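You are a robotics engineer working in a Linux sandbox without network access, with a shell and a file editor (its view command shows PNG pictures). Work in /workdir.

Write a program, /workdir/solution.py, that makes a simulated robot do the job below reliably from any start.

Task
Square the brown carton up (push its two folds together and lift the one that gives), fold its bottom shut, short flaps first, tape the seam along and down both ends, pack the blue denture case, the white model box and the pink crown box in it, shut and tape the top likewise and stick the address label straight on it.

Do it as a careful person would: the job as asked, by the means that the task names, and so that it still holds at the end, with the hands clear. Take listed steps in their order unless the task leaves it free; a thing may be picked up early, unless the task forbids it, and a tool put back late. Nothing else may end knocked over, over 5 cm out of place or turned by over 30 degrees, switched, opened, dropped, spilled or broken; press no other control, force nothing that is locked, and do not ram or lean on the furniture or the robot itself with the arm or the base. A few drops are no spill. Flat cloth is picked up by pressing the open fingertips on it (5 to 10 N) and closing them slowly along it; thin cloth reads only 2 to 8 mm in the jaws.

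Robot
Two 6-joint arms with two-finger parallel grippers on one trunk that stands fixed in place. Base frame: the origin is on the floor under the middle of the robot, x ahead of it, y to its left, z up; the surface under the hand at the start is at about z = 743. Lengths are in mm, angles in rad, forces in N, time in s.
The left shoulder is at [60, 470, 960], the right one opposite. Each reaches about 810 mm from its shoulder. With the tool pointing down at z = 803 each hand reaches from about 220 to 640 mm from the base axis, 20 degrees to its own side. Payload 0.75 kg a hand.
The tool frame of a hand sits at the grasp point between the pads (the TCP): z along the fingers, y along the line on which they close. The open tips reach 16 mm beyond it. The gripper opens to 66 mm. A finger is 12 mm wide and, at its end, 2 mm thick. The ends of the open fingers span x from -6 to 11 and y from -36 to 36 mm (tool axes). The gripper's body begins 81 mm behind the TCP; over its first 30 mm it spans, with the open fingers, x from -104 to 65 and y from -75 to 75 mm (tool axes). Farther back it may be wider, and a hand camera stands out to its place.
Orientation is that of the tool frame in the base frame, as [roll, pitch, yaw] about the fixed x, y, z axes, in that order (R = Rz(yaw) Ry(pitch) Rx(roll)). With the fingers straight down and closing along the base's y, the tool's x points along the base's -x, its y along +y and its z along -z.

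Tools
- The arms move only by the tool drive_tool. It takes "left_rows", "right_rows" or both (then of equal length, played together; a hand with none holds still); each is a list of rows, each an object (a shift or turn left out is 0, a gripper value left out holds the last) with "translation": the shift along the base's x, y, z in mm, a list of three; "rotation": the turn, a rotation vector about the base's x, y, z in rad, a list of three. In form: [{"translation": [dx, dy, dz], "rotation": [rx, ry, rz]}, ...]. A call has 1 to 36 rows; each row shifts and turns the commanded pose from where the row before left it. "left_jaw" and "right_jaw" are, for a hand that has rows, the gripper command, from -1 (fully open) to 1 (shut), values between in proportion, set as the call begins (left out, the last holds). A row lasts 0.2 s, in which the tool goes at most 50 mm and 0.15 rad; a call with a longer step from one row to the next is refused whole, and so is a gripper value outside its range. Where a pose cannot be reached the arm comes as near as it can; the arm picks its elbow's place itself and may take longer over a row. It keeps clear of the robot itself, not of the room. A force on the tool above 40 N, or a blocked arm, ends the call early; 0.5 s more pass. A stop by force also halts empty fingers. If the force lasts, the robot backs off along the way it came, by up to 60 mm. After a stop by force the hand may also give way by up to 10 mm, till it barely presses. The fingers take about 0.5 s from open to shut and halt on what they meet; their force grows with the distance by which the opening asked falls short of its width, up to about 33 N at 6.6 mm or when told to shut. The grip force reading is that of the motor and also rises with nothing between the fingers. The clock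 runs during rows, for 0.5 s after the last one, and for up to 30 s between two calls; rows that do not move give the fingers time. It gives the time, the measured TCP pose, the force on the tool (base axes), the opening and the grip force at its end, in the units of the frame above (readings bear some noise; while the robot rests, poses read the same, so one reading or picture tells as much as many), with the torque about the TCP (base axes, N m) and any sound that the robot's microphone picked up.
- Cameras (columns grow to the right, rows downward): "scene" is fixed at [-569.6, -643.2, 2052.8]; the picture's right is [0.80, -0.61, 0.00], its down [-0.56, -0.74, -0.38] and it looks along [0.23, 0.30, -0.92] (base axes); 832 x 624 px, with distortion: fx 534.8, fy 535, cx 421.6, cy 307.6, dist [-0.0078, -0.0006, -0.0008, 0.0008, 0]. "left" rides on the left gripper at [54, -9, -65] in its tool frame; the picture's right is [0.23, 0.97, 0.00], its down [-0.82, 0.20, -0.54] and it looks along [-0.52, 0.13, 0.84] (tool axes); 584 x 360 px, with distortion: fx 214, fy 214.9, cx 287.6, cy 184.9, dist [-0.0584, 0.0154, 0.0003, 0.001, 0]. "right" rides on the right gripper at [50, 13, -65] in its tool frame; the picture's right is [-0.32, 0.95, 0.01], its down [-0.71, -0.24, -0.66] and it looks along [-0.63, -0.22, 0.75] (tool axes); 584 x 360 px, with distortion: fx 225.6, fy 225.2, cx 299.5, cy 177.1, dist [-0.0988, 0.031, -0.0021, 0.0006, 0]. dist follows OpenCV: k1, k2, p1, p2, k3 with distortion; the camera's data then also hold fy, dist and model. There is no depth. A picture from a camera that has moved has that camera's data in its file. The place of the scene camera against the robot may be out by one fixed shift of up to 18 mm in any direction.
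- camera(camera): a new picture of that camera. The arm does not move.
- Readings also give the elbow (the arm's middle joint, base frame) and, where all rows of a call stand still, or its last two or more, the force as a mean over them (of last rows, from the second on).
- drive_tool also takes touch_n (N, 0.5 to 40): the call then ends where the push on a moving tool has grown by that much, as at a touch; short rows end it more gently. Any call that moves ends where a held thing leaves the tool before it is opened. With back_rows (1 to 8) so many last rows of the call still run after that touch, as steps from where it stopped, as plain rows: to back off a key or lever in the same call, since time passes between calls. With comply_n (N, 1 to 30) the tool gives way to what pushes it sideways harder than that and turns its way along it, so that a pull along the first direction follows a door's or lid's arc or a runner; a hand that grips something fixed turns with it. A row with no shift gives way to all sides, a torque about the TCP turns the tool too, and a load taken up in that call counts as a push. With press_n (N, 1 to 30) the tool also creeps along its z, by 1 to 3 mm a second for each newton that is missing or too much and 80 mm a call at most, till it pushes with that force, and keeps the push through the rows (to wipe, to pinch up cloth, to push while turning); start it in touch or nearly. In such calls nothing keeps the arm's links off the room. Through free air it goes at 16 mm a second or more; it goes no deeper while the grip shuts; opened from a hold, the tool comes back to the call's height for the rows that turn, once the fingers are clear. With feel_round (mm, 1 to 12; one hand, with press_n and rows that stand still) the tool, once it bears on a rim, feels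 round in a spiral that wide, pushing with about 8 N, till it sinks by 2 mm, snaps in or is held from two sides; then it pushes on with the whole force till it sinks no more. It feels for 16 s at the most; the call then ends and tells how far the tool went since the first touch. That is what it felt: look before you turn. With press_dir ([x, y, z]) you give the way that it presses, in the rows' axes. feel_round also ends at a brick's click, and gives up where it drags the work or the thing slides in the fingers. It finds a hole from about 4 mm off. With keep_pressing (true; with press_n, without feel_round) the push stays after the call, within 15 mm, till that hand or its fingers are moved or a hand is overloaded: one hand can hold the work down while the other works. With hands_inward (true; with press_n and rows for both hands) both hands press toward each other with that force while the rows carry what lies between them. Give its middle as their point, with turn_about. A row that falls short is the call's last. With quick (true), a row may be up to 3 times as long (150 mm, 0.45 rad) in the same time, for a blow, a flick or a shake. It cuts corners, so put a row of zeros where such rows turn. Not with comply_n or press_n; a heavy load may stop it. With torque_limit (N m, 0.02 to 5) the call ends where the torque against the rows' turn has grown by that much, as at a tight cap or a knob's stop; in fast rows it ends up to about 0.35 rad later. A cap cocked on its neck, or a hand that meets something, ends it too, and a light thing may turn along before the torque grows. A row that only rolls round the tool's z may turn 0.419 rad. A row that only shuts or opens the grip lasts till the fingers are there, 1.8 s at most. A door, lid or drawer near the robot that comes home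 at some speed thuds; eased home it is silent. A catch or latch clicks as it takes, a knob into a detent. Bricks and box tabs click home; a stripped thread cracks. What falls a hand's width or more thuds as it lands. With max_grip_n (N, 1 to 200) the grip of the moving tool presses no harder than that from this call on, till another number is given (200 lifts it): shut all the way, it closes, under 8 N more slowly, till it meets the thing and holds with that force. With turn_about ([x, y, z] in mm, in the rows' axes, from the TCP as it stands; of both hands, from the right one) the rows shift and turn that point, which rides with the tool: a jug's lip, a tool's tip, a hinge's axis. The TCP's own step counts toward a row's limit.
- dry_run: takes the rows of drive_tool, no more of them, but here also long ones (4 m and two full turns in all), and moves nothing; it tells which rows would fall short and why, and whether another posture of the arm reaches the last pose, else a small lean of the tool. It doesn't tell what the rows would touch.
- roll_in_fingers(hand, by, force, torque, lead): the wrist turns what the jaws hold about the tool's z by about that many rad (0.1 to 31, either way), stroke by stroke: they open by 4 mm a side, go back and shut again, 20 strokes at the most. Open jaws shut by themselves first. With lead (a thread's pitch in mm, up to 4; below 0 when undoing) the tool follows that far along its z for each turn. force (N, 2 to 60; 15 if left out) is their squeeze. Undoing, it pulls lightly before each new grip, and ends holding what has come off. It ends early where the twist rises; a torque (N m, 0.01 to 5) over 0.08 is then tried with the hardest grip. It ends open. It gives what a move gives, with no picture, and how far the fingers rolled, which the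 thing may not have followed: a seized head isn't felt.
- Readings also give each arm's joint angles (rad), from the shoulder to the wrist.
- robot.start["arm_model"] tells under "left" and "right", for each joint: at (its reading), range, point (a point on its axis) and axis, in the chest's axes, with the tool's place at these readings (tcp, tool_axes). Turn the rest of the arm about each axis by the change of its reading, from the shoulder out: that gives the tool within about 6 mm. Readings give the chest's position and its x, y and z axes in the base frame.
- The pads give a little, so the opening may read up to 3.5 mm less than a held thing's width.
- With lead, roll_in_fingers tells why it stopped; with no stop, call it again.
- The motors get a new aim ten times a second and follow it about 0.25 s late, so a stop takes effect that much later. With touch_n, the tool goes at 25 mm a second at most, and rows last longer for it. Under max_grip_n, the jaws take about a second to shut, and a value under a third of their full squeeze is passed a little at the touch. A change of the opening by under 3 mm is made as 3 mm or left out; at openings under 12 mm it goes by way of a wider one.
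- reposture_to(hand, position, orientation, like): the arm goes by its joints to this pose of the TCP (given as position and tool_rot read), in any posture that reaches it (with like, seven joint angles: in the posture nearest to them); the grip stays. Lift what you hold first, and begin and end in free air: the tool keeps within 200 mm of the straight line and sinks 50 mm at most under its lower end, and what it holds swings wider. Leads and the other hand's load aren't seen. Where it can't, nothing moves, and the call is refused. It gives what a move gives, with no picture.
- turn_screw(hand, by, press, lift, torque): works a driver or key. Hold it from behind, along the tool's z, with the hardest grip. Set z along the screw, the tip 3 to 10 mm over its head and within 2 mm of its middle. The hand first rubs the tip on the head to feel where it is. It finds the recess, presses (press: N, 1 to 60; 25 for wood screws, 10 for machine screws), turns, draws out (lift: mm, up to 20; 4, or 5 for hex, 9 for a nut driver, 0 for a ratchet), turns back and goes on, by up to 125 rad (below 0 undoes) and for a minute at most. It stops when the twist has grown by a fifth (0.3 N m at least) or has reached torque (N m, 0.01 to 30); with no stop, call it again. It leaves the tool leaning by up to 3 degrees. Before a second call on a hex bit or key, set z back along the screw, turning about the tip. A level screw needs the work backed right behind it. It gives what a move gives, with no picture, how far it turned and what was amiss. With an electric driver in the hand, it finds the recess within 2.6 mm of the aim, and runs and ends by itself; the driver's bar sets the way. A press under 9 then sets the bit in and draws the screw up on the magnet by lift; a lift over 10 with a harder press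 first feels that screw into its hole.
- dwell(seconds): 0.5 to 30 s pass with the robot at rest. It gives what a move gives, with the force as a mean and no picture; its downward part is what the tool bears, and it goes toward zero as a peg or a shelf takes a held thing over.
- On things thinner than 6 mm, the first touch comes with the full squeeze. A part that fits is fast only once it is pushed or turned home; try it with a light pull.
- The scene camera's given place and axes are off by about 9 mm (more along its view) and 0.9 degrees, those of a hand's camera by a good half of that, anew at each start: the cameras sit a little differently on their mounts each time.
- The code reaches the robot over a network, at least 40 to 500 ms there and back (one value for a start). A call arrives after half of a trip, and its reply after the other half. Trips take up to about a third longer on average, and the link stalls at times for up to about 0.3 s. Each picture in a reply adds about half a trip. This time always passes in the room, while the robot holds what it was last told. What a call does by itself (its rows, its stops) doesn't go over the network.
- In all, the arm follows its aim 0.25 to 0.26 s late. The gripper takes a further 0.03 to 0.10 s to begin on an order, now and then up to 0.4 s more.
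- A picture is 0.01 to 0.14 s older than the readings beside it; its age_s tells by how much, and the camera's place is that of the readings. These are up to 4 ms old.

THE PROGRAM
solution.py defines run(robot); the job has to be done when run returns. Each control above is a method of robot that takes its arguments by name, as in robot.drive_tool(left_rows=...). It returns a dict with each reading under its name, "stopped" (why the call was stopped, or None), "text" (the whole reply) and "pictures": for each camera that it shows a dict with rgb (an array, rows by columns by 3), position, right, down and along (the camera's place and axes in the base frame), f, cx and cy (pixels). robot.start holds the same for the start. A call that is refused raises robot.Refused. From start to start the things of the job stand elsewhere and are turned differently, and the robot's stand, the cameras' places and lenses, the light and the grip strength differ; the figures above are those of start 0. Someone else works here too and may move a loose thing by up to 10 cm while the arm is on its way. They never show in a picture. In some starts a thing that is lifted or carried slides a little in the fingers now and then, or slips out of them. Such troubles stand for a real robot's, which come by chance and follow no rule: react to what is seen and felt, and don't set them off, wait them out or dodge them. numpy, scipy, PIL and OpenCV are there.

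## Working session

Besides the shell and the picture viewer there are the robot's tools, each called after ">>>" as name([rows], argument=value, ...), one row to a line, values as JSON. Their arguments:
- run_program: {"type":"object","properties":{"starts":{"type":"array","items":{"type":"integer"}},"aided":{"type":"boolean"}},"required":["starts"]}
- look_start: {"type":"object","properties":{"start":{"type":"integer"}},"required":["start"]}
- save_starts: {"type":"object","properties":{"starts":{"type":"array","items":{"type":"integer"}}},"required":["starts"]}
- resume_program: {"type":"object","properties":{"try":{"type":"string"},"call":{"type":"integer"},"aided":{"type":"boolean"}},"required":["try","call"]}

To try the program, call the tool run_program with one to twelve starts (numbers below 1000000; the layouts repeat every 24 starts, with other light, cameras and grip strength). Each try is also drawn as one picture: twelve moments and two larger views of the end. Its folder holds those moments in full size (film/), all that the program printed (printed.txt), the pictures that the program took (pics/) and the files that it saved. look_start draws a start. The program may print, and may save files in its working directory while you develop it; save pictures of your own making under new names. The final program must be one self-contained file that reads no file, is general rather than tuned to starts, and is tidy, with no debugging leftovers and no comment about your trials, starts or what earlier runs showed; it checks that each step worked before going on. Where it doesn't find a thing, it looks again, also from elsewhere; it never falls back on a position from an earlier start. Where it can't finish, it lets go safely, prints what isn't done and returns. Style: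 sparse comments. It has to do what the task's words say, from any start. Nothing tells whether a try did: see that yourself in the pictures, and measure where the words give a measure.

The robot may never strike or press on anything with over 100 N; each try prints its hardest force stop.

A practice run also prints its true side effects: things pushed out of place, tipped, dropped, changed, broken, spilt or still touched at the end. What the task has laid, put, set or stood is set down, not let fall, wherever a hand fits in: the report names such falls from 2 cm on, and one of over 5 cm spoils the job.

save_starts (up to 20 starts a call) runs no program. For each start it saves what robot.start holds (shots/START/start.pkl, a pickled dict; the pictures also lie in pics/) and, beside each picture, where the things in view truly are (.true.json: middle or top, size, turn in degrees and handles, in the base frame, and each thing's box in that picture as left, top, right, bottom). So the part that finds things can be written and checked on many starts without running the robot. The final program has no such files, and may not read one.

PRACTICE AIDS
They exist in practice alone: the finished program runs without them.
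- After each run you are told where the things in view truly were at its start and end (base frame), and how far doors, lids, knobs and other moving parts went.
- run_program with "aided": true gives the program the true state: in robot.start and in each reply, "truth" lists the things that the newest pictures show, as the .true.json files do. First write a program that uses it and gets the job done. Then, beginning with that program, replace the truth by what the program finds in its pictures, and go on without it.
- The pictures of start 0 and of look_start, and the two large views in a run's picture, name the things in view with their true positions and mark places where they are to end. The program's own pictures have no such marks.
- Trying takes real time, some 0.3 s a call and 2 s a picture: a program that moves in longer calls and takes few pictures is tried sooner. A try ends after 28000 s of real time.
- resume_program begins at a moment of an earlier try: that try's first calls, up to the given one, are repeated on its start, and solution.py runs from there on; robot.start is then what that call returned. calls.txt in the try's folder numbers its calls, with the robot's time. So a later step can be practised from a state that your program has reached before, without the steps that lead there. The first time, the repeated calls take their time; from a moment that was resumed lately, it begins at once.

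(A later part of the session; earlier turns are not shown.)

>>> run_program(starts=[212,213,214,215,216,217,218,219,220,221,222,223])

```text
start 212: the program ran to its end; ended at 2039 s after 1054 calls; force stops 0; side effects: none; picture: runs/095_start212/film.png
truly, at the start (base frame, mm): brown carton middle [423.0, -114.0, 745.0], turned -76.0 degrees; blue denture case middle [400.0, 194.0, 763.0], turned -76.0 degrees; brown carton inside top [385.0, -123.0, 817.0], turned -76.0 degrees; white model box middle [302.0, 18.0, 768.0], turned -11.0 degrees; pink crown box middle [417.0, 38.0, 757.0], turned 2.0 degrees; address label middle [548.0, 149.0, 818.0], turned -76.0 degrees; brown carton left bottom flap middle [341.0, -103.0, 751.0], turned to 0.0 degrees (shut 90.0, open 0.0); brown carton front bottom flap middle [344.0, -133.0, 745.0], turned to 0.0 degrees (shut 90.0, open 0.0); brown carton left wall middle [416.0, -84.0, 751.0], turned to 2.0 degrees (shut 90.0, open 0.0); brown carton back bottom flap middle [378.0, -269.0, 754.0], turned to 0.0 degrees (shut 90.0, open 0.0); brown carton back wall middle [457.0, -249.0, 754.0], turned to 178.0 degrees (shut 90.0, open 0.0); brown carton right bottom flap middle [389.0, -297.0, 747.0], turned to -0.0 degrees (shut 90.0, open 0.0); brown carton left top flap middle [491.0, -66.0, 751.0], turned to 0.0 degrees (shut 90.0, open 0.0); brown carton front top flap middle [502.0, -94.0, 745.0], turned to 0.0 degrees (shut 90.0, open 0.0); brown carton right wall middle [464.0, -279.0, 747.0], turned to 2.0 degrees (shut 90.0, open 0.0); brown carton back top flap middle [536.0, -230.0, 754.0], turned to 0.0 degrees (shut 90.0, open 0.0)
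truly, at the end (base frame, mm): brown carton middle [451.0, -120.0, 791.0], turned -89.0 degrees; address label middle [400.0, -122.0, 838.0], turned -179.0 degrees; brass thumb nut middle [380.0, 517.0, 856.0], turned -67.0 degrees; articulator top plate middle [370.0, 459.0, 852.0], turned -67.0 degrees; blue upper cast middle [350.0, 452.0, 834.0], turned -67.0 degrees; brass thumb nut middle [418.0, 427.0, 856.0], turned -67.0 degrees; pink upper denture middle [345.0, 449.0, 809.0], turned -67.0 degrees; cracked brown lower denture middle [345.0, 449.0, 791.0], turned -67.0 degrees; articulator frame middle [361.0, 456.0, 802.0], turned -67.0 degrees; blue felt cone middle [423.0, -538.0, 759.0], turned 50.0 degrees; white felt cone middle [421.0, -617.0, 767.0], turned 92.0 degrees; red scrap tray middle [334.0, 649.0, 754.0], turned -115.0 degrees; new pink lower denture middle [356.0, 308.0, 753.0], turned -86.0 degrees; black brush wheel middle [500.0, -553.0, 749.0], turned 95.0 degrees; brown carton right top flap middle [380.0, -188.0, 832.0], turned to 89.9 degrees (shut 90.0, open 0.0); grey felt cone middle [421.0, -681.0, 763.0], turned 71.0 degrees
truly, parts that move: brown carton left bottom flap turns from 90 (shut) to 0 (open) degrees: 0 at the start, -0.7 to 102.8 on the way, 89.7 at the end; brown carton front bottom flap turns from 90 (shut) to 0 (open) degrees: 0 at the start, -0.2 to 90.3 on the way, 90 at the end; brown carton left wall turns from 90 (shut) to 0 (open) degrees: 2 at the start, 2 to 135 on the way, 89.3 at the end; brown carton back bottom flap turns from 90 (shut) to 0 (open) degrees: 0 at the start, -0.4 to 90.3 on the way, 90 at the end; brown carton back wall turns from 90 (shut) to 0 (open) degrees: 178 at the start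, 45 to 178 on the way, 90.7 at the end; brown carton right bottom flap turns from 90 (shut) to 0 (open) degrees: -0 at the start, -0 to 107.5 on the way, 89.7 at the end; brown carton left top flap turns from 90 (shut) to 0 (open) degrees: 0 at the start, 0 to 101.1 on the way, 89.9 at the end; brown carton front top flap turns from 90 (shut) to 0 (open) degrees: 0 at the start, -0.8 to 90.4 on the way, 90.3 at the end
Setback: the white model box is not where it was.
Setback: the blue denture case is not where it was.
Setback: the pink crown box is not where it was.
Setback: the pink crown box is not where it was.

start 213: the program ran to its end; ended at 1871 s after 968 calls; force stops 2, the hardest at 51 N; side effects: none; picture: runs/095_start213/film.png
truly, at the start (base frame, mm): brown carton middle [381.0, 22.0, 742.0], turned -83.0 degrees; blue denture case middle [352.0, 198.0, 758.0], turned -76.0 degrees; brown carton inside top [341.0, 17.0, 813.0], turned -83.0 degrees; white model box middle [481.0, 266.0, 762.0], turned -61.0 degrees; pink crown box middle [438.0, 197.0, 752.0], turned -176.0 degrees; address label middle [633.0, 148.0, 815.0], turned -113.0 degrees; brown carton back wall middle [397.0, -117.0, 751.0], turned to 178.0 degrees (shut 90.0, open 0.0); brown carton back bottom flap middle [317.0, -126.0, 751.0], turned to 0.0 degrees (shut 90.0, open 0.0); brown carton front bottom flap middle [300.0, 12.0, 742.0], turned to 0.0 degrees (shut 90.0, open 0.0); brown carton left bottom flap middle [300.0, 43.0, 748.0], turned to 0.0 degrees (shut 90.0, open 0.0); brown carton left wall middle [377.0, 52.0, 748.0], turned to 2.0 degrees (shut 90.0, open 0.0); brown carton back top flap middle [478.0, -107.0, 751.0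], turned to 0.0 degrees (shut 90.0, open 0.0); brown carton front top flap middle [461.0, 32.0, 742.0], turned to 0.0 degrees (shut 90.0, open 0.0); brown carton left top flap middle [454.0, 61.0, 748.0], turned to 0.0 degrees (shut 90.0, open 0.0); brass thumb nut middle [532.0, 488.0, 854.0], turned -147.0 degrees; new pink lower denture middle [522.0, 413.0, 750.0], turned -145.0 degrees
truly, at the end (base frame, mm): brown carton middle [472.0, -100.0, 787.0], turned -88.0 degrees; address label middle [423.0, -104.0, 835.0], turned -179.0 degrees; white felt cone middle [350.0, -504.0, 765.0], turned 89.0 degrees; brass thumb nut middle [532.0, 488.0, 854.0], turned -147.0 degrees; blue felt cone middle [369.0, -422.0, 757.0], turned 116.0 degrees; grey felt cone middle [319.0, -582.0, 761.0], turned 103.0 degrees; yellow mop wheel middle [425.0, -552.0, 746.0], turned 101.0 degrees; black brush wheel middle [444.0, -460.0, 746.0], turned 136.0 degrees; articulator top plate middle [556.0, 542.0, 850.0], turned -147.0 degrees; blue upper cast middle [544.0, 560.0, 832.0], turned -147.0 degrees; pink upper denture middle [541.0, 564.0, 807.0], turned -147.0 degrees; cracked brown lower denture middle [541.0, 564.0, 788.0], turned -147.0 degrees; brass thumb nut middle [614.0, 541.0, 854.0], turned -147.0 degrees; new pink lower denture middle [522.0, 413.0, 750.0], turned -145.0 degrees; red tape gun middle [469.0, -300.0, 769.0], turned -2.0 degrees; orange towel middle [470.0, -684.0, 761.0], its own corners [[428.0, -629.0, 790.0], [378.0, -707.0, 759.0], [580.0, -788.0, 772.0], [622.0, -634.0, 788.0]], 38% lying open
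truly, parts that move: brown carton back wall turns from 90 (shut) to 0 (open) degrees: 178 at the start, 45 to 178 on the way, 90.9 at the end; brown carton back bottom flap turns from 90 (shut) to 0 (open) degrees: 0 at the start, 0 to 90.3 on the way, 90 at the end; brown carton front bottom flap turns from 90 (shut) to 0 (open) degrees: 0 at the start, -0.2 to 90.3 on the way, 90 at the end; brown carton left bottom flap turns from 90 (shut) to 0 (open) degrees: 0 at the start, 0 to 115.2 on the way, 89.7 at the end; brown carton left wall turns from 90 (shut) to 0 (open) degrees: 2 at the start, 2 to 135 on the way, 89.1 at the end; brown carton back top flap turns from 90 (shut) to 0 (open) degrees: 0 at the start, -1.9 to 90.3 on the way, 90.3 at the end; brown carton front top flap turns from 90 (shut) to 0 (open) degrees: 0 at the start, -21.6 to 90.3 on the way, 90.3 at the end; brown carton left top flap turns from 90 (shut) to 0 (open) degrees: 0 at the start, 0 to 106.1 on the way, 90 at the end
Setback: stopped in row 5 (right hand): the force on the tool passed its limit at 51 N (the readings are from after the stop); the commanded pose is now the measured one.

start 214: the program ran to its end; ended at 1928 s after 1004 calls; force stops 0; side effects: none; picture: runs/095_start214/film.png
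truly, at the start (base frame, mm): brown carton middle [425.0, 26.0, 732.0], turned -72.0 degrees; blue denture case middle [333.0, 254.0, 749.0], turned -98.0 degrees; brown carton inside top [387.0, 14.0, 804.0], turned -72.0 degrees; white model box middle [421.0, 238.0, 752.0], turned 172.0 degrees; pink crown box middle [562.0, 271.0, 742.0], turned 80.0 degrees; address label middle [691.0, 229.0, 805.0], turned -100.0 degrees; brown carton left bottom flap middle [342.0, 31.0, 738.0], turned to 0.0 degrees (shut 90.0, open 0.0); brown carton front bottom flap middle [347.0, 1.0, 732.0], turned to 0.0 degrees (shut 90.0, open 0.0); brown carton back bottom flap middle [391.0, -132.0, 741.0], turned to 0.0 degrees (shut 90.0, open 0.0); brown carton left wall middle [415.0, 55.0, 738.0], turned to 2.0 degrees (shut 90.0, open 0.0); brown carton back wall middle [468.0, -107.0, 741.0], turned to 178.0 degrees (shut 90.0, open 0.0); brass thumb nut middle [565.0, 537.0, 856.0], turned -107.0 degrees; new pink lower denture middle [504.0, 436.0, 741.0], turned -91.0 degrees; brown carton left top flap middle [489.0, 79.0, 738.0], turned to 0.0 degrees (shut 90.0, open 0.0); brown carton front top flap middle [502.0, 51.0, 732.0], turned to 0.0 degrees (shut 90.0, open 0.0); brown carton back top flap middle [545.0, -82.0, 741.0], turned to 0.0 degrees (shut 90.0, open 0.0)
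truly, at the end (base frame, mm): brown carton middle [453.0, -71.0, 777.0], turned -84.0 degrees; address label middle [406.0, -79.0, 825.0], turned -174.0 degrees; white felt cone middle [310.0, -473.0, 754.0], turned 83.0 degrees; grey felt cone middle [297.0, -525.0, 750.0], turned 135.0 degrees; blue felt cone middle [341.0, -405.0, 746.0], turned 101.0 degrees; brass thumb nut middle [565.0, 537.0, 856.0], turned -107.0 degrees; yellow mop wheel middle [423.0, -495.0, 736.0], turned 62.0 degrees; blue upper cast middle [524.0, 606.0, 832.0], turned -107.0 degrees; black brush wheel middle [415.0, -424.0, 736.0], turned 88.0 degrees; articulator top plate middle [546.0, 599.0, 851.0], turned -107.0 degrees; pink upper denture middle [518.0, 607.0, 804.0], turned -107.0 degrees; cracked brown lower denture middle [518.0, 607.0, 783.0], turned -107.0 degrees; orange towel middle [435.0, -654.0, 752.0], its own corners [[363.0, -613.0, 754.0], [308.0, -687.0, 775.0], [537.0, -741.0, 771.0], [579.0, -569.0, 776.0]], 37% lying open; new pink lower denture middle [504.0, 436.0, 741.0], turned -91.0 degrees; brass thumb nut middle [596.0, 640.0, 856.0], turned -107.0 degrees; steel tray middle [439.0, -652.0, 741.0], turned -92.0 degrees
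truly, parts that move: brown carton left bottom flap turns from 90 (shut) to 0 (open) degrees: 0 at the start, 0 to 111.6 on the way, 89.7 at the end; brown carton front bottom flap turns from 90 (shut) to 0 (open) degrees: 0 at the start, 0 to 90.3 on the way, 90 at the end; brown carton back bottom flap turns from 90 (shut) to 0 (open) degrees: 0 at the start, -0.3 to 90.3 on the way, 90 at the end; brown carton left wall turns from 90 (shut) to 0 (open) degrees: 2 at the start, 2 to 135 on the way, 89.2 at the end; brown carton back wall turns from 90 (shut) to 0 (open) degrees: 178 at the start, 45 to 178 on the way, 90.8 at the end; brown carton left top flap turns from 90 (shut) to 0 (open) degrees: 0 at the start, 0 to 106.3 on the way, 90 at the end; brown carton front top flap turns from 90 (shut) to 0 (open) degrees: 0 at the start, -0.8 to 90.3 on the way, 90.3 at the end; brown carton back top flap turns from 90 (shut) to 0 (open) degrees: 0 at the start, -1.7 to 90.3 on the way, 90.3 at the end
Setback: a thing has slipped out of the left hand.
Setback: the right arm was held up on its way.

start 215: the program ran to its end; ended at 2275 s after 982 calls; force stops 0; side effects: none; picture: runs/095_start215/film.png
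truly, at the start (base frame, mm): blue denture case middle [424.0, 166.0, 755.0], turned 91.0 degrees; brown carton inside top [403.0, -67.0, 808.0], turned -93.0 degrees; white model box middle [335.0, 161.0, 757.0], turned -89.0 degrees; pink crown box middle [551.0, 151.0, 747.0], turned -74.0 degrees; address label middle [633.0, 153.0, 810.0], turned -87.0 degrees; red scrap tray middle [477.0, 742.0, 745.0], turned -69.0 degrees; brown carton back bottom flap middle [353.0, -204.0, 745.0], turned to 0.0 degrees (shut 90.0, open 0.0); brown carton front bottom flap middle [362.0, -64.0, 736.0], turned to 0.0 degrees (shut 90.0, open 0.0); brass thumb nut middle [529.0, 560.0, 849.0], turned -86.0 degrees; brown carton left bottom flap middle [367.0, -35.0, 743.0], turned to 0.0 degrees (shut 90.0, open 0.0); brown carton back wall middle [435.0, -209.0, 745.0], turned to 178.0 degrees (shut 90.0, open 0.0); brown carton left wall middle [445.0, -39.0, 743.0], turned to 2.0 degrees (shut 90.0, open 0.0); blue upper cast middle [479.0, 507.0, 827.0], turned -86.0 degrees; pink upper denture middle [473.0, 507.0, 801.0], turned -86.0 degrees; articulator top plate middle [500.0, 509.0, 845.0], turned -86.0 degrees; cracked brown lower denture middle [473.0, 507.0, 783.0], turned -86.0 degrees
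truly, at the end (base frame, mm): brown carton middle [466.0, -124.0, 782.0], turned -89.0 degrees; address label middle [416.0, -126.0, 830.0], turned -179.0 degrees; blue upper cast middle [479.0, 507.0, 827.0], turned -86.0 degrees; articulator top plate middle [500.0, 509.0, 845.0], turned -86.0 degrees; pink upper denture middle [473.0, 507.0, 801.0], turned -86.0 degrees; brass thumb nut middle [536.0, 462.0, 849.0], turned -86.0 degrees; brass thumb nut middle [529.0, 560.0, 849.0], turned -86.0 degrees; cracked brown lower denture middle [473.0, 507.0, 783.0], turned -86.0 degrees; blue felt cone middle [405.0, -466.0, 750.0], turned 149.0 degrees; white felt cone middle [434.0, -534.0, 758.0], turned 151.0 degrees; articulator frame middle [490.0, 508.0, 794.0], turned -86.0 degrees; new pink lower denture middle [464.0, 367.0, 744.0], turned -130.0 degrees; black brush wheel middle [494.0, -514.0, 740.0], turned 110.0 degrees; grey felt cone middle [481.0, -614.0, 754.0], turned 77.0 degrees; brown carton right top flap middle [396.0, -192.0, 824.0], turned to 90.0 degrees (shut 90.0, open 0.0); brown carton right wall middle [397.0, -228.0, 782.0], turned to 89.4 degrees (shut 90.0, open 0.0)
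truly, parts that move: brown carton back bottom flap turns from 90 (shut) to 0 (open) degrees: 0 at the start, -0.2 to 90.4 on the way, 90 at the end; brown carton front bottom flap turns from 90 (shut) to 0 (open) degrees: 0 at the start, 0 to 90.3 on the way, 90 at the end; brown carton left bottom flap turns from 90 (shut) to 0 (open) degrees: 0 at the start, 0 to 114 on the way, 89.7 at the end; brown carton back wall turns from 90 (shut) to 0 (open) degrees: 178 at the start, 45 to 178 on the way, 90.6 at the end; brown carton left wall turns from 90 (shut) to 0 (open) degrees: 2 at the start, 2 to 135 on the way, 89.4 at the end; brown carton left top flap turns from 90 (shut) to 0 (open) degrees: 0 at the start, 0 to 103 on the way, 90 at the end; brown carton front top flap turns from 90 (shut) to 0 (open) degrees: 0 at the start, -2.2 to 90.4 on the way, 90.3 at the end; brown carton back top flap turns from 90 (shut) to 0 (open) degrees: 0 at the start, -1.1 to 90.3 on the way, 90.3 at the end

start 216: the program ran to its end; ended at 1859 s after 1018 calls; force stops 0; side effects: none; picture: runs/095_start216/film.png
truly, at the start (base frame, mm): brown carton middle [358.0, -178.0, 745.0], turned -73.0 degrees; blue denture case middle [456.0, 15.0, 762.0], turned -166.0 degrees; brown carton inside top [320.0, -190.0, 817.0], turned -73.0 degrees; white model box middle [444.0, 138.0, 767.0], turned 128.0 degrees; pink crown box middle [596.0, -65.0, 756.0], turned -136.0 degrees; address label middle [598.0, 67.0, 819.0], turned -82.0 degrees; brown carton left wall middle [349.0, -149.0, 751.0], turned to 2.0 degrees (shut 90.0, open 0.0); brown carton back wall middle [400.0, -312.0, 754.0], turned to 178.0 degrees (shut 90.0, open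 0.0); brown carton front bottom flap middle [281.0, -202.0, 745.0], turned to 0.0 degrees (shut 90.0, open 0.0); brown carton left bottom flap middle [275.0, -172.0, 751.0], turned to 0.0 degrees (shut 90.0, open 0.0); brown carton back bottom flap middle [322.0, -336.0, 754.0], turned to 0.0 degrees (shut 90.0, open 0.0); brown carton left top flap middle [423.0, -126.0, 751.0], turned to 0.0 degrees (shut 90.0, open 0.0); brown carton front top flap middle [436.0, -154.0, 745.0], turned to 0.0 degrees (shut 90.0, open 0.0); brown carton right wall middle [409.0, -341.0, 748.0], turned to 2.0 degrees (shut 90.0, open 0.0); brown carton back top flap middle [477.0, -288.0, 754.0], turned to 0.0 degrees (shut 90.0, open 0.0); brown carton right bottom flap middle [334.0, -363.0, 748.0], turned to -0.0 degrees (shut 90.0, open 0.0)
truly, at the end (base frame, mm): brown carton middle [451.0, -137.0, 791.0], turned -89.0 degrees; address label middle [399.0, -142.0, 838.0], turned -180.0 degrees; blue upper cast middle [443.0, 429.0, 836.0], turned -91.0 degrees; brass thumb nut middle [498.0, 478.0, 859.0], turned -91.0 degrees; articulator top plate middle [465.0, 429.0, 854.0], turned -91.0 degrees; pink upper denture middle [438.0, 429.0, 811.0], turned -91.0 degrees; brass thumb nut middle [497.0, 379.0, 859.0], turned -91.0 degrees; cracked brown lower denture middle [438.0, 429.0, 792.0], turned -91.0 degrees; blue felt cone middle [315.0, -619.0, 760.0], turned 55.0 degrees; black brush wheel middle [372.0, -594.0, 749.0], turned 143.0 degrees; articulator frame middle [455.0, 429.0, 803.0], turned -91.0 degrees; white felt cone middle [372.0, -662.0, 767.0], turned 87.0 degrees; brown carton right top flap middle [380.0, -205.0, 833.0], turned to 90.0 degrees (shut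 90.0, open 0.0); brown carton right wall middle [380.0, -240.0, 791.0], turned to 89.6 degrees (shut 90.0, open 0.0); grey felt cone middle [334.0, -707.0, 763.0], turned 102.0 degrees; red tape gun middle [524.0, -456.0, 772.0], turned 19.0 degrees
truly, parts that move: brown carton left wall turns from 90 (shut) to 0 (open) degrees: 2 at the start, 2 to 135 on the way, 89.6 at the end; brown carton back wall turns from 90 (shut) to 0 (open) degrees: 178 at the start, 45 to 178 on the way, 90.4 at the end; brown carton front bottom flap turns from 90 (shut) to 0 (open) degrees: 0 at the start, 0 to 90.3 on the way, 90 at the end; brown carton left bottom flap turns from 90 (shut) to 0 (open) degrees: 0 at the start, 0 to 104.1 on the way, 89.7 at the end; brown carton back bottom flap turns from 90 (shut) to 0 (open) degrees: 0 at the start, -0.2 to 90.3 on the way, 90 at the end; brown carton left top flap turns from 90 (shut) to 0 (open) degrees: 0 at the start, 0 to 102.5 on the way, 90 at the end; brown carton front top flap turns from 90 (shut) to 0 (open) degrees: 0 at the start, -1.1 to 90.4 on the way, 90.3 at the end; brown carton right wall turns from 90 (shut) to 0 (open) degrees: 2 at the start, 2 to 135 on the way, 89.6 at the end

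start 217: the program ran to its end; ended at 1862 s after 1003 calls; force stops 0; side effects: none; picture: runs/095_start217/film.png
truly, at the start (base frame, mm): brown carton middle [405.0, -149.0, 746.0], turned -49.0 degrees; blue denture case middle [324.0, 67.0, 764.0], turned -82.0 degrees; brown carton inside top [375.0, -175.0, 818.0], turned -49.0 degrees; white model box middle [480.0, 21.0, 767.0], turned 13.0 degrees; pink crown box middle [402.0, 121.0, 756.0], turned 167.0 degrees; address label middle [619.0, 74.0, 819.0], turned -82.0 degrees; brown carton left bottom flap middle [327.0, -177.0, 752.0], turned to 0.0 degrees (shut 90.0, open 0.0); brown carton front bottom flap middle [344.0, -202.0, 746.0], turned to 0.0 degrees (shut 90.0, open 0.0); brown carton back bottom flap middle [435.0, -308.0, 755.0], turned to 0.0 degrees (shut 90.0, open 0.0); brown carton left wall middle [386.0, -126.0, 752.0], turned to 2.0 degrees (shut 90.0, open 0.0); brown carton right bottom flap middle [458.0, -328.0, 748.0], turned to -0.0 degrees (shut 90.0, open 0.0); brown carton back wall middle [497.0, -255.0, 755.0], turned to 178.0 degrees (shut 90.0, open 0.0); brown carton left top flap middle [444.0, -75.0, 752.0], turned to 0.0 degrees (shut 90.0, open 0.0); brown carton front top flap middle [467.0, -96.0, 746.0], turned to 0.0 degrees (shut 90.0, open 0.0); brown carton back top flap middle [558.0, -201.0, 755.0], turned to 0.0 degrees (shut 90.0, open 0.0); red tape gun middle [513.0, -463.0, 773.0], turned 9.0 degrees
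truly, at the end (base frame, mm): brown carton middle [443.0, -117.0, 792.0], turned -89.0 degrees; address label middle [393.0, -120.0, 839.0], turned -178.0 degrees; blue upper cast middle [442.0, 438.0, 843.0], turned -122.0 degrees; articulator top plate middle [461.0, 425.0, 863.0], turned -122.0 degrees; brass thumb nut middle [463.0, 362.0, 867.0], turned -122.0 degrees; pink upper denture middle [436.0, 440.0, 816.0], turned -122.0 degrees; brass thumb nut middle [518.0, 452.0, 867.0], turned -122.0 degrees; cracked brown lower denture middle [436.0, 440.0, 796.0], turned -122.0 degrees; articulator frame middle [452.0, 431.0, 808.0], turned -122.0 degrees; blue felt cone middle [348.0, -636.0, 761.0], turned 93.0 degrees; black brush wheel middle [407.0, -592.0, 750.0], turned 76.0 degrees; white felt cone middle [295.0, -663.0, 768.0], turned 92.0 degrees; red tape gun middle [508.0, -466.0, 773.0], turned 9.0 degrees; grey felt cone middle [330.0, -701.0, 765.0], turned 91.0 degrees; brown carton right top flap middle [373.0, -186.0, 834.0], turned to 89.9 degrees (shut 90.0, open 0.0); brown carton right wall middle [374.0, -222.0, 792.0], turned to 89.1 degrees (shut 90.0, open 0.0)
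truly, parts that move: brown carton left bottom flap turns from 90 (shut) to 0 (open) degrees: 0 at the start, 0 to 97.4 on the way, 89.7 at the end; brown carton front bottom flap turns from 90 (shut) to 0 (open) degrees: 0 at the start, 0 to 90.3 on the way, 90 at the end; brown carton back bottom flap turns from 90 (shut) to 0 (open) degrees: 0 at the start, -0.2 to 90.3 on the way, 90 at the end; brown carton left wall turns from 90 (shut) to 0 (open) degrees: 2 at the start, 2 to 135 on the way, 89.1 at the end; brown carton right bottom flap turns from 90 (shut) to 0 (open) degrees: -0 at the start, -0.1 to 107.5 on the way, 89.7 at the end; brown carton back wall turns from 90 (shut) to 0 (open) degrees: 178 at the start, 45 to 178 on the way, 90.9 at the end; brown carton left top flap turns from 90 (shut) to 0 (open) degrees: 0 at the start, 0 to 100.3 on the way, 89.9 at the end; brown carton front top flap turns from 90 (shut) to 0 (open) degrees: 0 at the start, -1.2 to 90.4 on the way, 90.3 at the end

start 218: the program ran to its end; ended at 2069 s after 1100 calls; force stops 0; side effects: none; picture: runs/095_start218/film.png
truly, at the start (base frame, mm): brown carton middle [392.0, 21.0, 734.0], turned -68.0 degrees; blue denture case middle [333.0, 180.0, 753.0], turned -153.0 degrees; brown carton inside top [355.0, 6.0, 806.0], turned -68.0 degrees; white model box middle [402.0, 317.0, 754.0], turned 158.0 degrees; pink crown box middle [442.0, 241.0, 744.0], turned 8.0 degrees; address label middle [517.0, 247.0, 807.0], turned -84.0 degrees; brown carton left bottom flap middle [309.0, 19.0, 740.0], turned to 0.0 degrees (shut 90.0, open 0.0); brown carton front bottom flap middle [317.0, -10.0, 734.0], turned to 0.0 degrees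 (shut 90.0, open 0.0); brown carton left wall middle [381.0, 49.0, 740.0], turned to 2.0 degrees (shut 90.0, open 0.0); brown carton back bottom flap middle [370.0, -139.0, 743.0], turned to 0.0 degrees (shut 90.0, open 0.0); brown carton back wall middle [445.0, -108.0, 743.0], turned to 178.0 degrees (shut 90.0, open 0.0); label feeder middle [543.0, 250.0, 770.0], turned -84.0 degrees; brown carton left top flap middle [452.0, 78.0, 740.0], turned to 0.0 degrees (shut 90.0, open 0.0); brown carton front top flap middle [467.0, 52.0, 734.0], turned to 0.0 degrees (shut 90.0, open 0.0); new pink lower denture middle [398.0, 426.0, 742.0], turned -61.0 degrees; brass thumb nut middle [447.0, 531.0, 849.0], turned -109.0 degrees
truly, at the end (base frame, mm): brown carton middle [467.0, -138.0, 780.0], turned -95.0 degrees; address label middle [416.0, -135.0, 827.0], turned 175.0 degrees; brass thumb nut middle [447.0, 531.0, 849.0], turned -109.0 degrees; articulator top plate middle [431.0, 589.0, 844.0], turned -109.0 degrees; blue upper cast middle [411.0, 596.0, 826.0], turned -109.0 degrees; pink upper denture middle [405.0, 597.0, 800.0], turned -109.0 degrees; brass thumb nut middle [479.0, 625.0, 849.0], turned -109.0 degrees; cracked brown lower denture middle [405.0, 597.0, 782.0], turned -109.0 degrees; white felt cone middle [390.0, -539.0, 756.0], turned 62.0 degrees; new pink lower denture middle [398.0, 426.0, 742.0], turned -61.0 degrees; blue felt cone middle [401.0, -398.0, 748.0], turned 97.0 degrees; grey felt cone middle [402.0, -598.0, 752.0], turned 86.0 degrees; black brush wheel middle [430.0, -470.0, 738.0], turned 118.0 degrees; articulator frame middle [422.0, 592.0, 793.0], turned -109.0 degrees; brown carton right top flap middle [390.0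, -199.0, 821.0], turned to 90.0 degrees (shut 90.0, open 0.0); brown carton right wall middle [387.0, -234.0, 780.0], turned to 89.3 degrees (shut 90.0, open 0.0)
truly, parts that move: brown carton left bottom flap turns from 90 (shut) to 0 (open) degrees: 0 at the start, 0 to 103.5 on the way, 89.7 at the end; brown carton front bottom flap turns from 90 (shut) to 0 (open) degrees: 0 at the start, 0 to 90.3 on the way, 90 at the end; brown carton left wall turns from 90 (shut) to 0 (open) degrees: 2 at the start, 2 to 135 on the way, 89.3 at the end; brown carton back bottom flap turns from 90 (shut) to 0 (open) degrees: 0 at the start, 0 to 90.3 on the way, 90 at the end; brown carton back wall turns from 90 (shut) to 0 (open) degrees: 178 at the start, 45 to 178 on the way, 90.7 at the end; brown carton left top flap turns from 90 (shut) to 0 (open) degrees: 0 at the start, 0 to 102.6 on the way, 90 at the end; brown carton front top flap turns from 90 (shut) to 0 (open) degrees: 0 at the start, -1.8 to 90.4 on the way, 90.3 at the end; brown carton back top flap turns from 90 (shut) to 0 (open) degrees: 0 at the start, -1.4 to 90.3 on the way, 90.3 at the end

start 219: the program ran to its end; ended at 1875 s after 992 calls; force stops 0; side effects: none; picture: runs/095_start219/film.png
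truly, at the start (base frame, mm): blue denture case middle [373.0, 136.0, 761.0], turned 132.0 degrees; brown carton inside top [347.0, -44.0, 815.0], turned -72.0 degrees; white model box middle [559.0, 181.0, 765.0], turned -59.0 degrees; pink crown box middle [458.0, 172.0, 754.0], turned 147.0 degrees; address label middle [696.0, 163.0, 816.0], turned -87.0 degrees; brown carton left bottom flap middle [301.0, -28.0, 749.0], turned to 0.0 degrees (shut 90.0, open 0.0); brown carton front bottom flap middle [307.0, -57.0, 743.0], turned to 0.0 degrees (shut 90.0, open 0.0); brown carton back bottom flap middle [351.0, -190.0, 752.0], turned to 0.0 degrees (shut 90.0, open 0.0); brown carton left wall middle [375.0, -3.0, 749.0], turned to 2.0 degrees (shut 90.0, open 0.0); brown carton back wall middle [428.0, -164.0, 752.0], turned to 178.0 degrees (shut 90.0, open 0.0); brown carton right bottom flap middle [365.0, -217.0, 745.0], turned to -0.0 degrees (shut 90.0, open 0.0); brown carton right wall middle [438.0, -193.0, 745.0], turned to 2.0 degrees (shut 90.0, open 0.0); brown carton left top flap middle [448.0, 21.0, 749.0], turned to 0.0 degrees (shut 90.0, open 0.0); brown carton front top flap middle [461.0, -6.0, 743.0], turned to 0.0 degrees (shut 90.0, open 0.0); brown carton back top flap middle [506.0, -139.0, 752.0], turned to 0.0 degrees (shut 90.0, open 0.0); blue upper cast middle [569.0, 527.0, 833.0], turned -91.0 degrees
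truly, at the end (base frame, mm): brown carton middle [472.0, -109.0, 788.0], turned -87.0 degrees; address label middle [423.0, -114.0, 836.0], turned -177.0 degrees; white felt cone middle [271.0, -507.0, 764.0], turned 79.0 degrees; blue felt cone middle [282.0, -459.0, 757.0], turned 76.0 degrees; black brush wheel middle [336.0, -494.0, 747.0], turned 99.0 degrees; grey felt cone middle [259.0, -577.0, 761.0], turned 109.0 degrees; yellow mop wheel middle [373.0, -563.0, 747.0], turned 106.0 degrees; red tape gun middle [448.0, -365.0, 770.0], turned 13.0 degrees; blue upper cast middle [569.0, 527.0, 833.0], turned -91.0 degrees; pink upper denture middle [564.0, 527.0, 808.0], turned -90.0 degrees; articulator top plate middle [591.0, 527.0, 851.0], turned -90.0 degrees; cracked brown lower denture middle [564.0, 527.0, 790.0], turned -90.0 degrees; brass thumb nut middle [623.0, 477.0, 855.0], turned -90.0 degrees; orange towel middle [396.0, -703.0, 762.0], its own corners [[364.0, -622.0, 783.0], [294.0, -723.0, 766.0], [507.0, -807.0, 769.0], [522.0, -649.0, 748.0]], 36% lying open; brown carton right top flap middle [403.0, -179.0, 830.0], turned to 89.9 degrees (shut 90.0, open 0.0); brown carton right wall middle [405.0, -215.0, 789.0], turned to 89.1 degrees (shut 90.0, open 0.0)
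truly, parts that move: brown carton left bottom flap turns from 90 (shut) to 0 (open) degrees: 0 at the start, 0 to 108.9 on the way, 89.7 at the end; brown carton front bottom flap turns from 90 (shut) to 0 (open) degrees: 0 at the start, 0 to 90.2 on the way, 90 at the end; brown carton back bottom flap turns from 90 (shut) to 0 (open) degrees: 0 at the start, 0 to 90.4 on the way, 90 at the end; brown carton left wall turns from 90 (shut) to 0 (open) degrees: 2 at the start, 2 to 135 on the way, 89.1 at the end; brown carton back wall turns from 90 (shut) to 0 (open) degrees: 178 at the start, 45 to 178 on the way, 90.9 at the end; brown carton right bottom flap turns from 90 (shut) to 0 (open) degrees: -0 at the start, -0 to 106.1 on the way, 89.7 at the end; brown carton right wall turns from 90 (shut) to 0 (open) degrees: 2 at the start, 2 to 135 on the way, 89.1 at the end; brown carton left top flap turns from 90 (shut) to 0 (open) degrees: 0 at the start, 0 to 100.3 on the way, 89.9 at the end

start 220: the program ran to its end; ended at 2574 s after 1322 calls; force stops 0; side effects: none; picture: runs/095_start220/film.png
truly, at the start (base frame, mm): brown carton middle [492.0, -49.0, 743.0], turned -86.0 degrees; blue denture case middle [521.0, 254.0, 760.0], turned -46.0 degrees; brown carton inside top [452.0, -52.0, 815.0], turned -86.0 degrees; white model box middle [466.0, 149.0, 764.0], turned 103.0 degrees; pink crown box middle [558.0, 80.0, 754.0], turned -131.0 degrees; address label middle [661.0, 187.0, 817.0], turned -86.0 degrees; brown carton left bottom flap middle [412.0, -25.0, 750.0], turned to 0.0 degrees (shut 90.0, open 0.0); brown carton front bottom flap middle [410.0, -55.0, 743.0], turned to 0.0 degrees (shut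 90.0, open 0.0); brown carton back bottom flap middle [420.0, -194.0, 752.0], turned to 0.0 degrees (shut 90.0, open 0.0); brown carton left wall middle [490.0, -19.0, 750.0], turned to 2.0 degrees (shut 90.0, open 0.0); brown carton right bottom flap middle [426.0, -224.0, 746.0], turned to -0.0 degrees (shut 90.0, open 0.0); brown carton back wall middle [501.0, -189.0, 752.0], turned to 178.0 degrees (shut 90.0, open 0.0); brown carton right wall middle [503.0, -219.0, 746.0], turned to 2.0 degrees (shut 90.0, open 0.0); brown carton left top flap middle [567.0, -14.0, 750.0], turned to 0.0 degrees (shut 90.0, open 0.0); brown carton front top flap middle [573.0, -44.0, 743.0], turned to 0.0 degrees (shut 90.0, open 0.0); brown carton back top flap middle [582.0, -184.0, 752.0], turned to 0.0 degrees (shut 90.0, open 0.0)
truly, at the end (base frame, mm): brown carton middle [303.0, -190.0, 853.0], turned -80.0 degrees; blue denture case middle [521.0, 254.0, 760.0], turned -46.0 degrees; brown carton inside top [372.0, -178.0, 896.0], turned -80.0 degrees; white model box middle [466.0, 149.0, 764.0], turned 103.0 degrees; pink crown box middle [558.0, 80.0, 754.0], turned -131.0 degrees; address label middle [661.0, 187.0, 817.0], turned -86.0 degrees; brown carton right bottom flap middle [384.0, -243.0, 898.0], turned to 90.0 degrees (shut 90.0, open 0.0); brown carton right wall middle [391.0, -278.0, 856.0], turned to 89.8 degrees (shut 90.0, open 0.0); brass thumb nut middle [524.0, 586.0, 865.0], turned -40.0 degrees; blue upper cast middle [526.0, 508.0, 841.0], turned -40.0 degrees; white felt cone middle [398.0, -549.0, 765.0], turned 38.0 degrees; blue felt cone middle [417.0, -496.0, 758.0], turned 94.0 degrees; articulator top plate middle [541.0, 525.0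, 861.0], turned -40.0 degrees; pink upper denture middle [523.0, 503.0, 814.0], turned -40.0 degrees; brown carton front bottom flap middle [336.0, -184.0, 900.0], turned to 90.2 degrees (shut 90.0, open 0.0); cracked brown lower denture middle [523.0, 503.0, 794.0], turned -40.0 degrees
truly, parts that move: brown carton left bottom flap turns from 90 (shut) to 0 (open) degrees: 0 at the start, 0 to 104.6 on the way, 90 at the end; brown carton front bottom flap turns from 90 (shut) to 0 (open) degrees: 0 at the start, 0 to 90.3 on the way, 90.2 at the end; brown carton back bottom flap turns from 90 (shut) to 0 (open) degrees: 0 at the start, 0 to 90.3 on the way, 90.3 at the end; brown carton left wall turns from 90 (shut) to 0 (open) degrees: 2 at the start, 2 to 135 on the way, 89.8 at the end; brown carton right bottom flap turns from 90 (shut) to 0 (open) degrees: -0 at the start, -0 to 105.3 on the way, 90 at the end; brown carton back wall turns from 90 (shut) to 0 (open) degrees: 178 at the start, 45 to 178 on the way, 90.2 at the end; brown carton right wall turns from 90 (shut) to 0 (open) degrees: 2 at the start, 2 to 135 on the way, 89.8 at the end; brown carton left top flap turns from 90 (shut) to 0 (open) degrees: 0 at the start, 0 to 1.3 on the way, 1.3 at the end
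Stopped: the tape does not cover the seam. Not done: tape the bottom, pack the three things, fold the top shut, tape the top, stick the label on.

start 221: the program ran to its end; ended at 2584 s after 1299 calls; force stops 0; side effects: none; picture: runs/095_start221/film.png
truly, at the start (base frame, mm): blue denture case middle [515.0, 136.0, 766.0], turned -106.0 degrees; brown carton inside top [403.0, -36.0, 819.0], turned -87.0 degrees; white model box middle [394.0, 172.0, 771.0], turned -88.0 degrees; pink crown box middle [593.0, 104.0, 759.0], turned -155.0 degrees; address label middle [688.0, 146.0, 821.0], turned -74.0 degrees; brown carton back bottom flap middle [369.0, -178.0, 757.0], turned to 0.0 degrees (shut 90.0, open 0.0); brown carton front bottom flap middle [362.0, -38.0, 748.0], turned to 0.0 degrees (shut 90.0, open 0.0); brown carton left bottom flap middle [364.0, -8.0, 754.0], turned to 0.0 degrees (shut 90.0, open 0.0); brown carton right bottom flap middle [374.0, -207.0, 750.0], turned to -0.0 degrees (shut 90.0, open 0.0); brown carton back wall middle [450.0, -174.0, 757.0], turned to 178.0 degrees (shut 90.0, open 0.0); brown carton left wall middle [441.0, -4.0, 754.0], turned to 2.0 degrees (shut 90.0, open 0.0); brown carton right wall middle [451.0, -204.0, 750.0], turned to 2.0 degrees (shut 90.0, open 0.0); brown carton back top flap middle [531.0, -170.0, 757.0], turned to 0.0 degrees (shut 90.0, open 0.0); brown carton front top flap middle [524.0, -30.0, 748.0], turned to 0.0 degrees (shut 90.0, open 0.0); brown carton left top flap middle [519.0, 0.0, 754.0], turned to 0.0 degrees (shut 90.0, open 0.0); red tape gun middle [566.0, -338.0, 775.0], turned 15.0 degrees
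truly, at the end (base frame, mm): brown carton middle [531.0, -117.0, 793.0], turned -82.0 degrees; address label middle [482.0, -125.0, 841.0], turned -172.0 degrees; white felt cone middle [403.0, -551.0, 770.0], turned 63.0 degrees; blue felt cone middle [457.0, -442.0, 762.0], turned 84.0 degrees; grey felt cone middle [470.0, -561.0, 766.0], turned 51.0 degrees; blue upper cast middle [590.0, 540.0, 838.0], turned -104.0 degrees; black brush wheel middle [523.0, -480.0, 752.0], turned 114.0 degrees; pink upper denture middle [584.0, 541.0, 812.0], turned -104.0 degrees; brass thumb nut middle [630.0, 479.0, 860.0], turned -104.0 degrees; yellow mop wheel middle [526.0, -552.0, 752.0], turned 99.0 degrees; articulator top plate middle [610.0, 534.0, 856.0], turned -104.0 degrees; cracked brown lower denture middle [584.0, 541.0, 794.0], turned -104.0 degrees; brown carton right top flap middle [468.0, -193.0, 835.0], turned to 90.0 degrees (shut 90.0, open 0.0); brown carton right wall middle [473.0, -229.0, 793.0], turned to 89.3 degrees (shut 90.0, open 0.0); new pink lower denture middle [555.0, 370.0, 756.0], turned -56.0 degrees; brass thumb nut middle [653.0, 574.0, 860.0], turned -104.0 degrees
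truly, parts that move: brown carton back bottom flap turns from 90 (shut) to 0 (open) degrees: 0 at the start, 0 to 90.4 on the way, 90 at the end; brown carton front bottom flap turns from 90 (shut) to 0 (open) degrees: 0 at the start, 0 to 90.3 on the way, 90 at the end; brown carton left bottom flap turns from 90 (shut) to 0 (open) degrees: 0 at the start, 0 to 109.6 on the way, 89.7 at the end; brown carton right bottom flap turns from 90 (shut) to 0 (open) degrees: -0 at the start, -0 to 104.4 on the way, 89.7 at the end; brown carton back wall turns from 90 (shut) to 0 (open) degrees: 178 at the start, 45 to 178 on the way, 90.7 at the end; brown carton left wall turns from 90 (shut) to 0 (open) degrees: 2 at the start, 2 to 135 on the way, 89.3 at the end; brown carton right wall turns from 90 (shut) to 0 (open) degrees: 2 at the start, 2 to 135 on the way, 89.3 at the end; brown carton back top flap turns from 90 (shut) to 0 (open) degrees: 0 at the start, -1.3 to 90.3 on the way, 90.3 at the end

start 222: the program ran to its end; ended at 1749 s after 958 calls; force stops 0; side effects: none; picture: runs/095_start222/film.png
truly, at the start (base frame, mm): brown carton middle [317.0, -238.0, 742.0], turned -106.0 degrees; blue denture case middle [317.0, -43.0, 761.0], turned 133.0 degrees; brown carton inside top [279.0, -227.0, 814.0], turned -106.0 degrees; white model box middle [461.0, -47.0, 762.0], turned -129.0 degrees; pink crown box middle [449.0, 48.0, 752.0], turned -76.0 degrees; address label middle [586.0, -42.0, 816.0], turned -101.0 degrees; brown carton back top flap middle [356.0, -395.0, 751.0], turned to 0.0 degrees (shut 90.0, open 0.0); brown carton back wall middle [278.0, -372.0, 751.0], turned to 178.0 degrees (shut 90.0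, open 0.0); brown carton front top flap middle [395.0, -261.0, 742.0], turned to 0.0 degrees (shut 90.0, open 0.0); brown carton right top flap middle [344.0, -423.0, 745.0], turned to -0.0 degrees (shut 90.0, open 0.0); brown carton left top flap middle [399.0, -231.0, 748.0], turned to 0.0 degrees (shut 90.0, open 0.0); brown carton right wall middle [269.0, -401.0, 745.0], turned to 2.0 degrees (shut 90.0, open 0.0); brown carton left wall middle [325.0, -209.0, 748.0], turned to 2.0 degrees (shut 90.0, open 0.0); brown carton back bottom flap middle [200.0, -350.0, 751.0], turned to 0.0 degrees (shut 90.0, open 0.0); brown carton front bottom flap middle [239.0, -215.0, 742.0], turned to 0.0 degrees (shut 90.0, open 0.0); brown carton left bottom flap middle [251.0, -187.0, 748.0], turned to 0.0 degrees (shut 90.0, open 0.0)
truly, at the end (base frame, mm): brown carton middle [467.0, -146.0, 788.0], turned -83.0 degrees; address label middle [419.0, -155.0, 835.0], turned -172.0 degrees; blue felt cone middle [241.0, -609.0, 756.0], turned 81.0 degrees; red tape gun middle [431.0, -564.0, 769.0], turned 0.0 degrees; blue upper cast middle [533.0, 345.0, 839.0], turned -119.0 degrees; brown carton right top flap middle [404.0, -221.0, 830.0], turned to 90.0 degrees (shut 90.0, open 0.0); black brush wheel middle [277.0, -658.0, 746.0], turned 104.0 degrees; brown carton right wall middle [408.0, -257.0, 788.0], turned to 89.7 degrees (shut 90.0, open 0.0); pink upper denture middle [528.0, 348.0, 811.0], turned -119.0 degrees; articulator top plate middle [553.0, 334.0, 858.0], turned -119.0 degrees; cracked brown lower denture middle [528.0, 348.0, 792.0], turned -119.0 degrees; white felt cone middle [152.0, -667.0, 764.0], turned 54.0 degrees; brass thumb nut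 middle [608.0, 363.0, 862.0], turned -119.0 degrees; brass thumb nut middle [558.0, 272.0, 862.0], turned -119.0 degrees; brown carton back top flap middle [360.0, -160.0, 833.0], turned to 90.3 degrees (shut 90.0, open 0.0); white felt wheel middle [445.0, -668.0, 746.0], turned 132.0 degrees
truly, parts that move: brown carton back top flap turns from 90 (shut) to 0 (open) degrees: 0 at the start, -2 to 90.3 on the way, 90.3 at the end; brown carton back wall turns from 90 (shut) to 0 (open) degrees: 178 at the start, 45 to 178 on the way, 90.3 at the end; brown carton front top flap turns from 90 (shut) to 0 (open) degrees: 0 at the start, -1.1 to 90.4 on the way, 90.3 at the end; brown carton right top flap turns from 90 (shut) to 0 (open) degrees: -0 at the start, -0 to 107.1 on the way, 90 at the end; brown carton left top flap turns from 90 (shut) to 0 (open) degrees: 0 at the start, 0 to 103 on the way, 90 at the end; brown carton right wall turns from 90 (shut) to 0 (open) degrees: 2 at the start, 2 to 135 on the way, 89.7 at the end; brown carton left wall turns from 90 (shut) to 0 (open) degrees: 2 at the start, 2 to 135 on the way, 89.7 at the end; brown carton back bottom flap turns from 90 (shut) to 0 (open) degrees: 0 at the start, 0 to 90.3 on the way, 90 at the end

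start 223: the program ran to its end; ended at 1968 s after 998 calls; force stops 0; side effects: none; picture: runs/095_start223/film.png
truly, at the start (base frame, mm): brown carton middle [402.0, -115.0, 735.0], turned -105.0 degrees; blue denture case middle [335.0, 83.0, 753.0], turned 64.0 degrees; brown carton inside top [364.0, -105.0, 806.0], turned -105.0 degrees; white model box middle [427.0, 72.0, 755.0], turned -81.0 degrees; pink crown box middle [499.0, 15.0, 745.0], turned 44.0 degrees; address label middle [605.0, 56.0, 808.0], turned -91.0 degrees; brown carton back top flap middle [443.0, -272.0, 743.0], turned to 0.0 degrees (shut 90.0, open 0.0); brown carton back wall middle [365.0, -250.0, 743.0], turned to 178.0 degrees (shut 90.0, open 0.0); brown carton front top flap middle [480.0, -137.0, 735.0], turned to 0.0 degrees (shut 90.0, open 0.0); brown carton left top flap middle [485.0, -107.0, 741.0], turned to 0.0 degrees (shut 90.0, open 0.0); brown carton left wall middle [410.0, -86.0, 741.0], turned to 2.0 degrees (shut 90.0, open 0.0); brown carton back bottom flap middle [286.0, -229.0, 743.0], turned to 0.0 degrees (shut 90.0, open 0.0); brown carton front bottom flap middle [324.0, -94.0, 735.0], turned to 0.0 degrees (shut 90.0, open 0.0); brown carton left bottom flap middle [335.0, -66.0, 741.0], turned to 0.0 degrees (shut 90.0, open 0.0); red tape gun middle [354.0, -439.0, 762.0], turned -27.0 degrees; new pink lower denture middle [580.0, 268.0, 743.0], turned -149.0 degrees
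truly, at the end (base frame, mm): brown carton middle [444.0, -136.0, 780.0], turned -89.0 degrees; address label middle [393.0, -140.0, 828.0], turned -179.0 degrees; red tape gun middle [351.0, -438.0, 762.0], turned -26.0 degrees; blue felt cone middle [219.0, -461.0, 749.0], turned 78.0 degrees; black brush wheel middle [292.0, -543.0, 739.0], turned 94.0 degrees; white felt cone middle [206.0, -588.0, 757.0], turned 57.0 degrees; yellow mop wheel middle [265.0, -627.0, 739.0], turned 76.0 degrees; brown carton right top flap middle [373.0, -204.0, 822.0], turned to 90.0 degrees (shut 90.0, open 0.0); brown carton right wall middle [374.0, -240.0, 780.0], turned to 89.3 degrees (shut 90.0, open 0.0); brass thumb nut middle [606.0, 359.0, 857.0], turned -157.0 degrees; white felt wheel middle [481.0, -603.0, 739.0], turned 80.0 degrees; blue upper cast middle [633.0, 433.0, 833.0], turned -157.0 degrees; brown carton back top flap middle [336.0, -139.0, 826.0], turned to 90.3 degrees (shut 90.0, open 0.0); articulator top plate middle [642.0, 412.0, 852.0], turned -157.0 degrees; pink upper denture middle [631.0, 439.0, 805.0], turned -157.0 degrees; orange towel middle [262.0, -776.0, 753.0], its own corners [[243.0, -697.0, 775.0], [160.0, -776.0, 747.0], [363.0, -898.0, 761.0], [400.0, -755.0, 740.0]], 38% lying open
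truly, parts that move: brown carton back top flap turns from 90 (shut) to 0 (open) degrees: 0 at the start, -1.8 to 90.3 on the way, 90.3 at the end; brown carton back wall turns from 90 (shut) to 0 (open) degrees: 178 at the start, 45 to 178 on the way, 90.7 at the end; brown carton front top flap turns from 90 (shut) to 0 (open) degrees: 0 at the start, -0.4 to 90.4 on the way, 90.3 at the end; brown carton left top flap turns from 90 (shut) to 0 (open) degrees: 0 at the start, 0 to 103.4 on the way, 90 at the end; brown carton left wall turns from 90 (shut) to 0 (open) degrees: 2 at the start, 2 to 135 on the way, 89.3 at the end; brown carton back bottom flap turns from 90 (shut) to 0 (open) degrees: 0 at the start, 0 to 90.3 on the way, 90 at the end; brown carton front bottom flap turns from 90 (shut) to 0 (open) degrees: 0 at the start, -0.9 to 90.3 on the way, 90 at the end; brown carton left bottom flap turns from 90 (shut) to 0 (open) degrees: 0 at the start, 0 to 112.9 on the way, 89.7 at the end
Setback: the white model box is not where it was.
```

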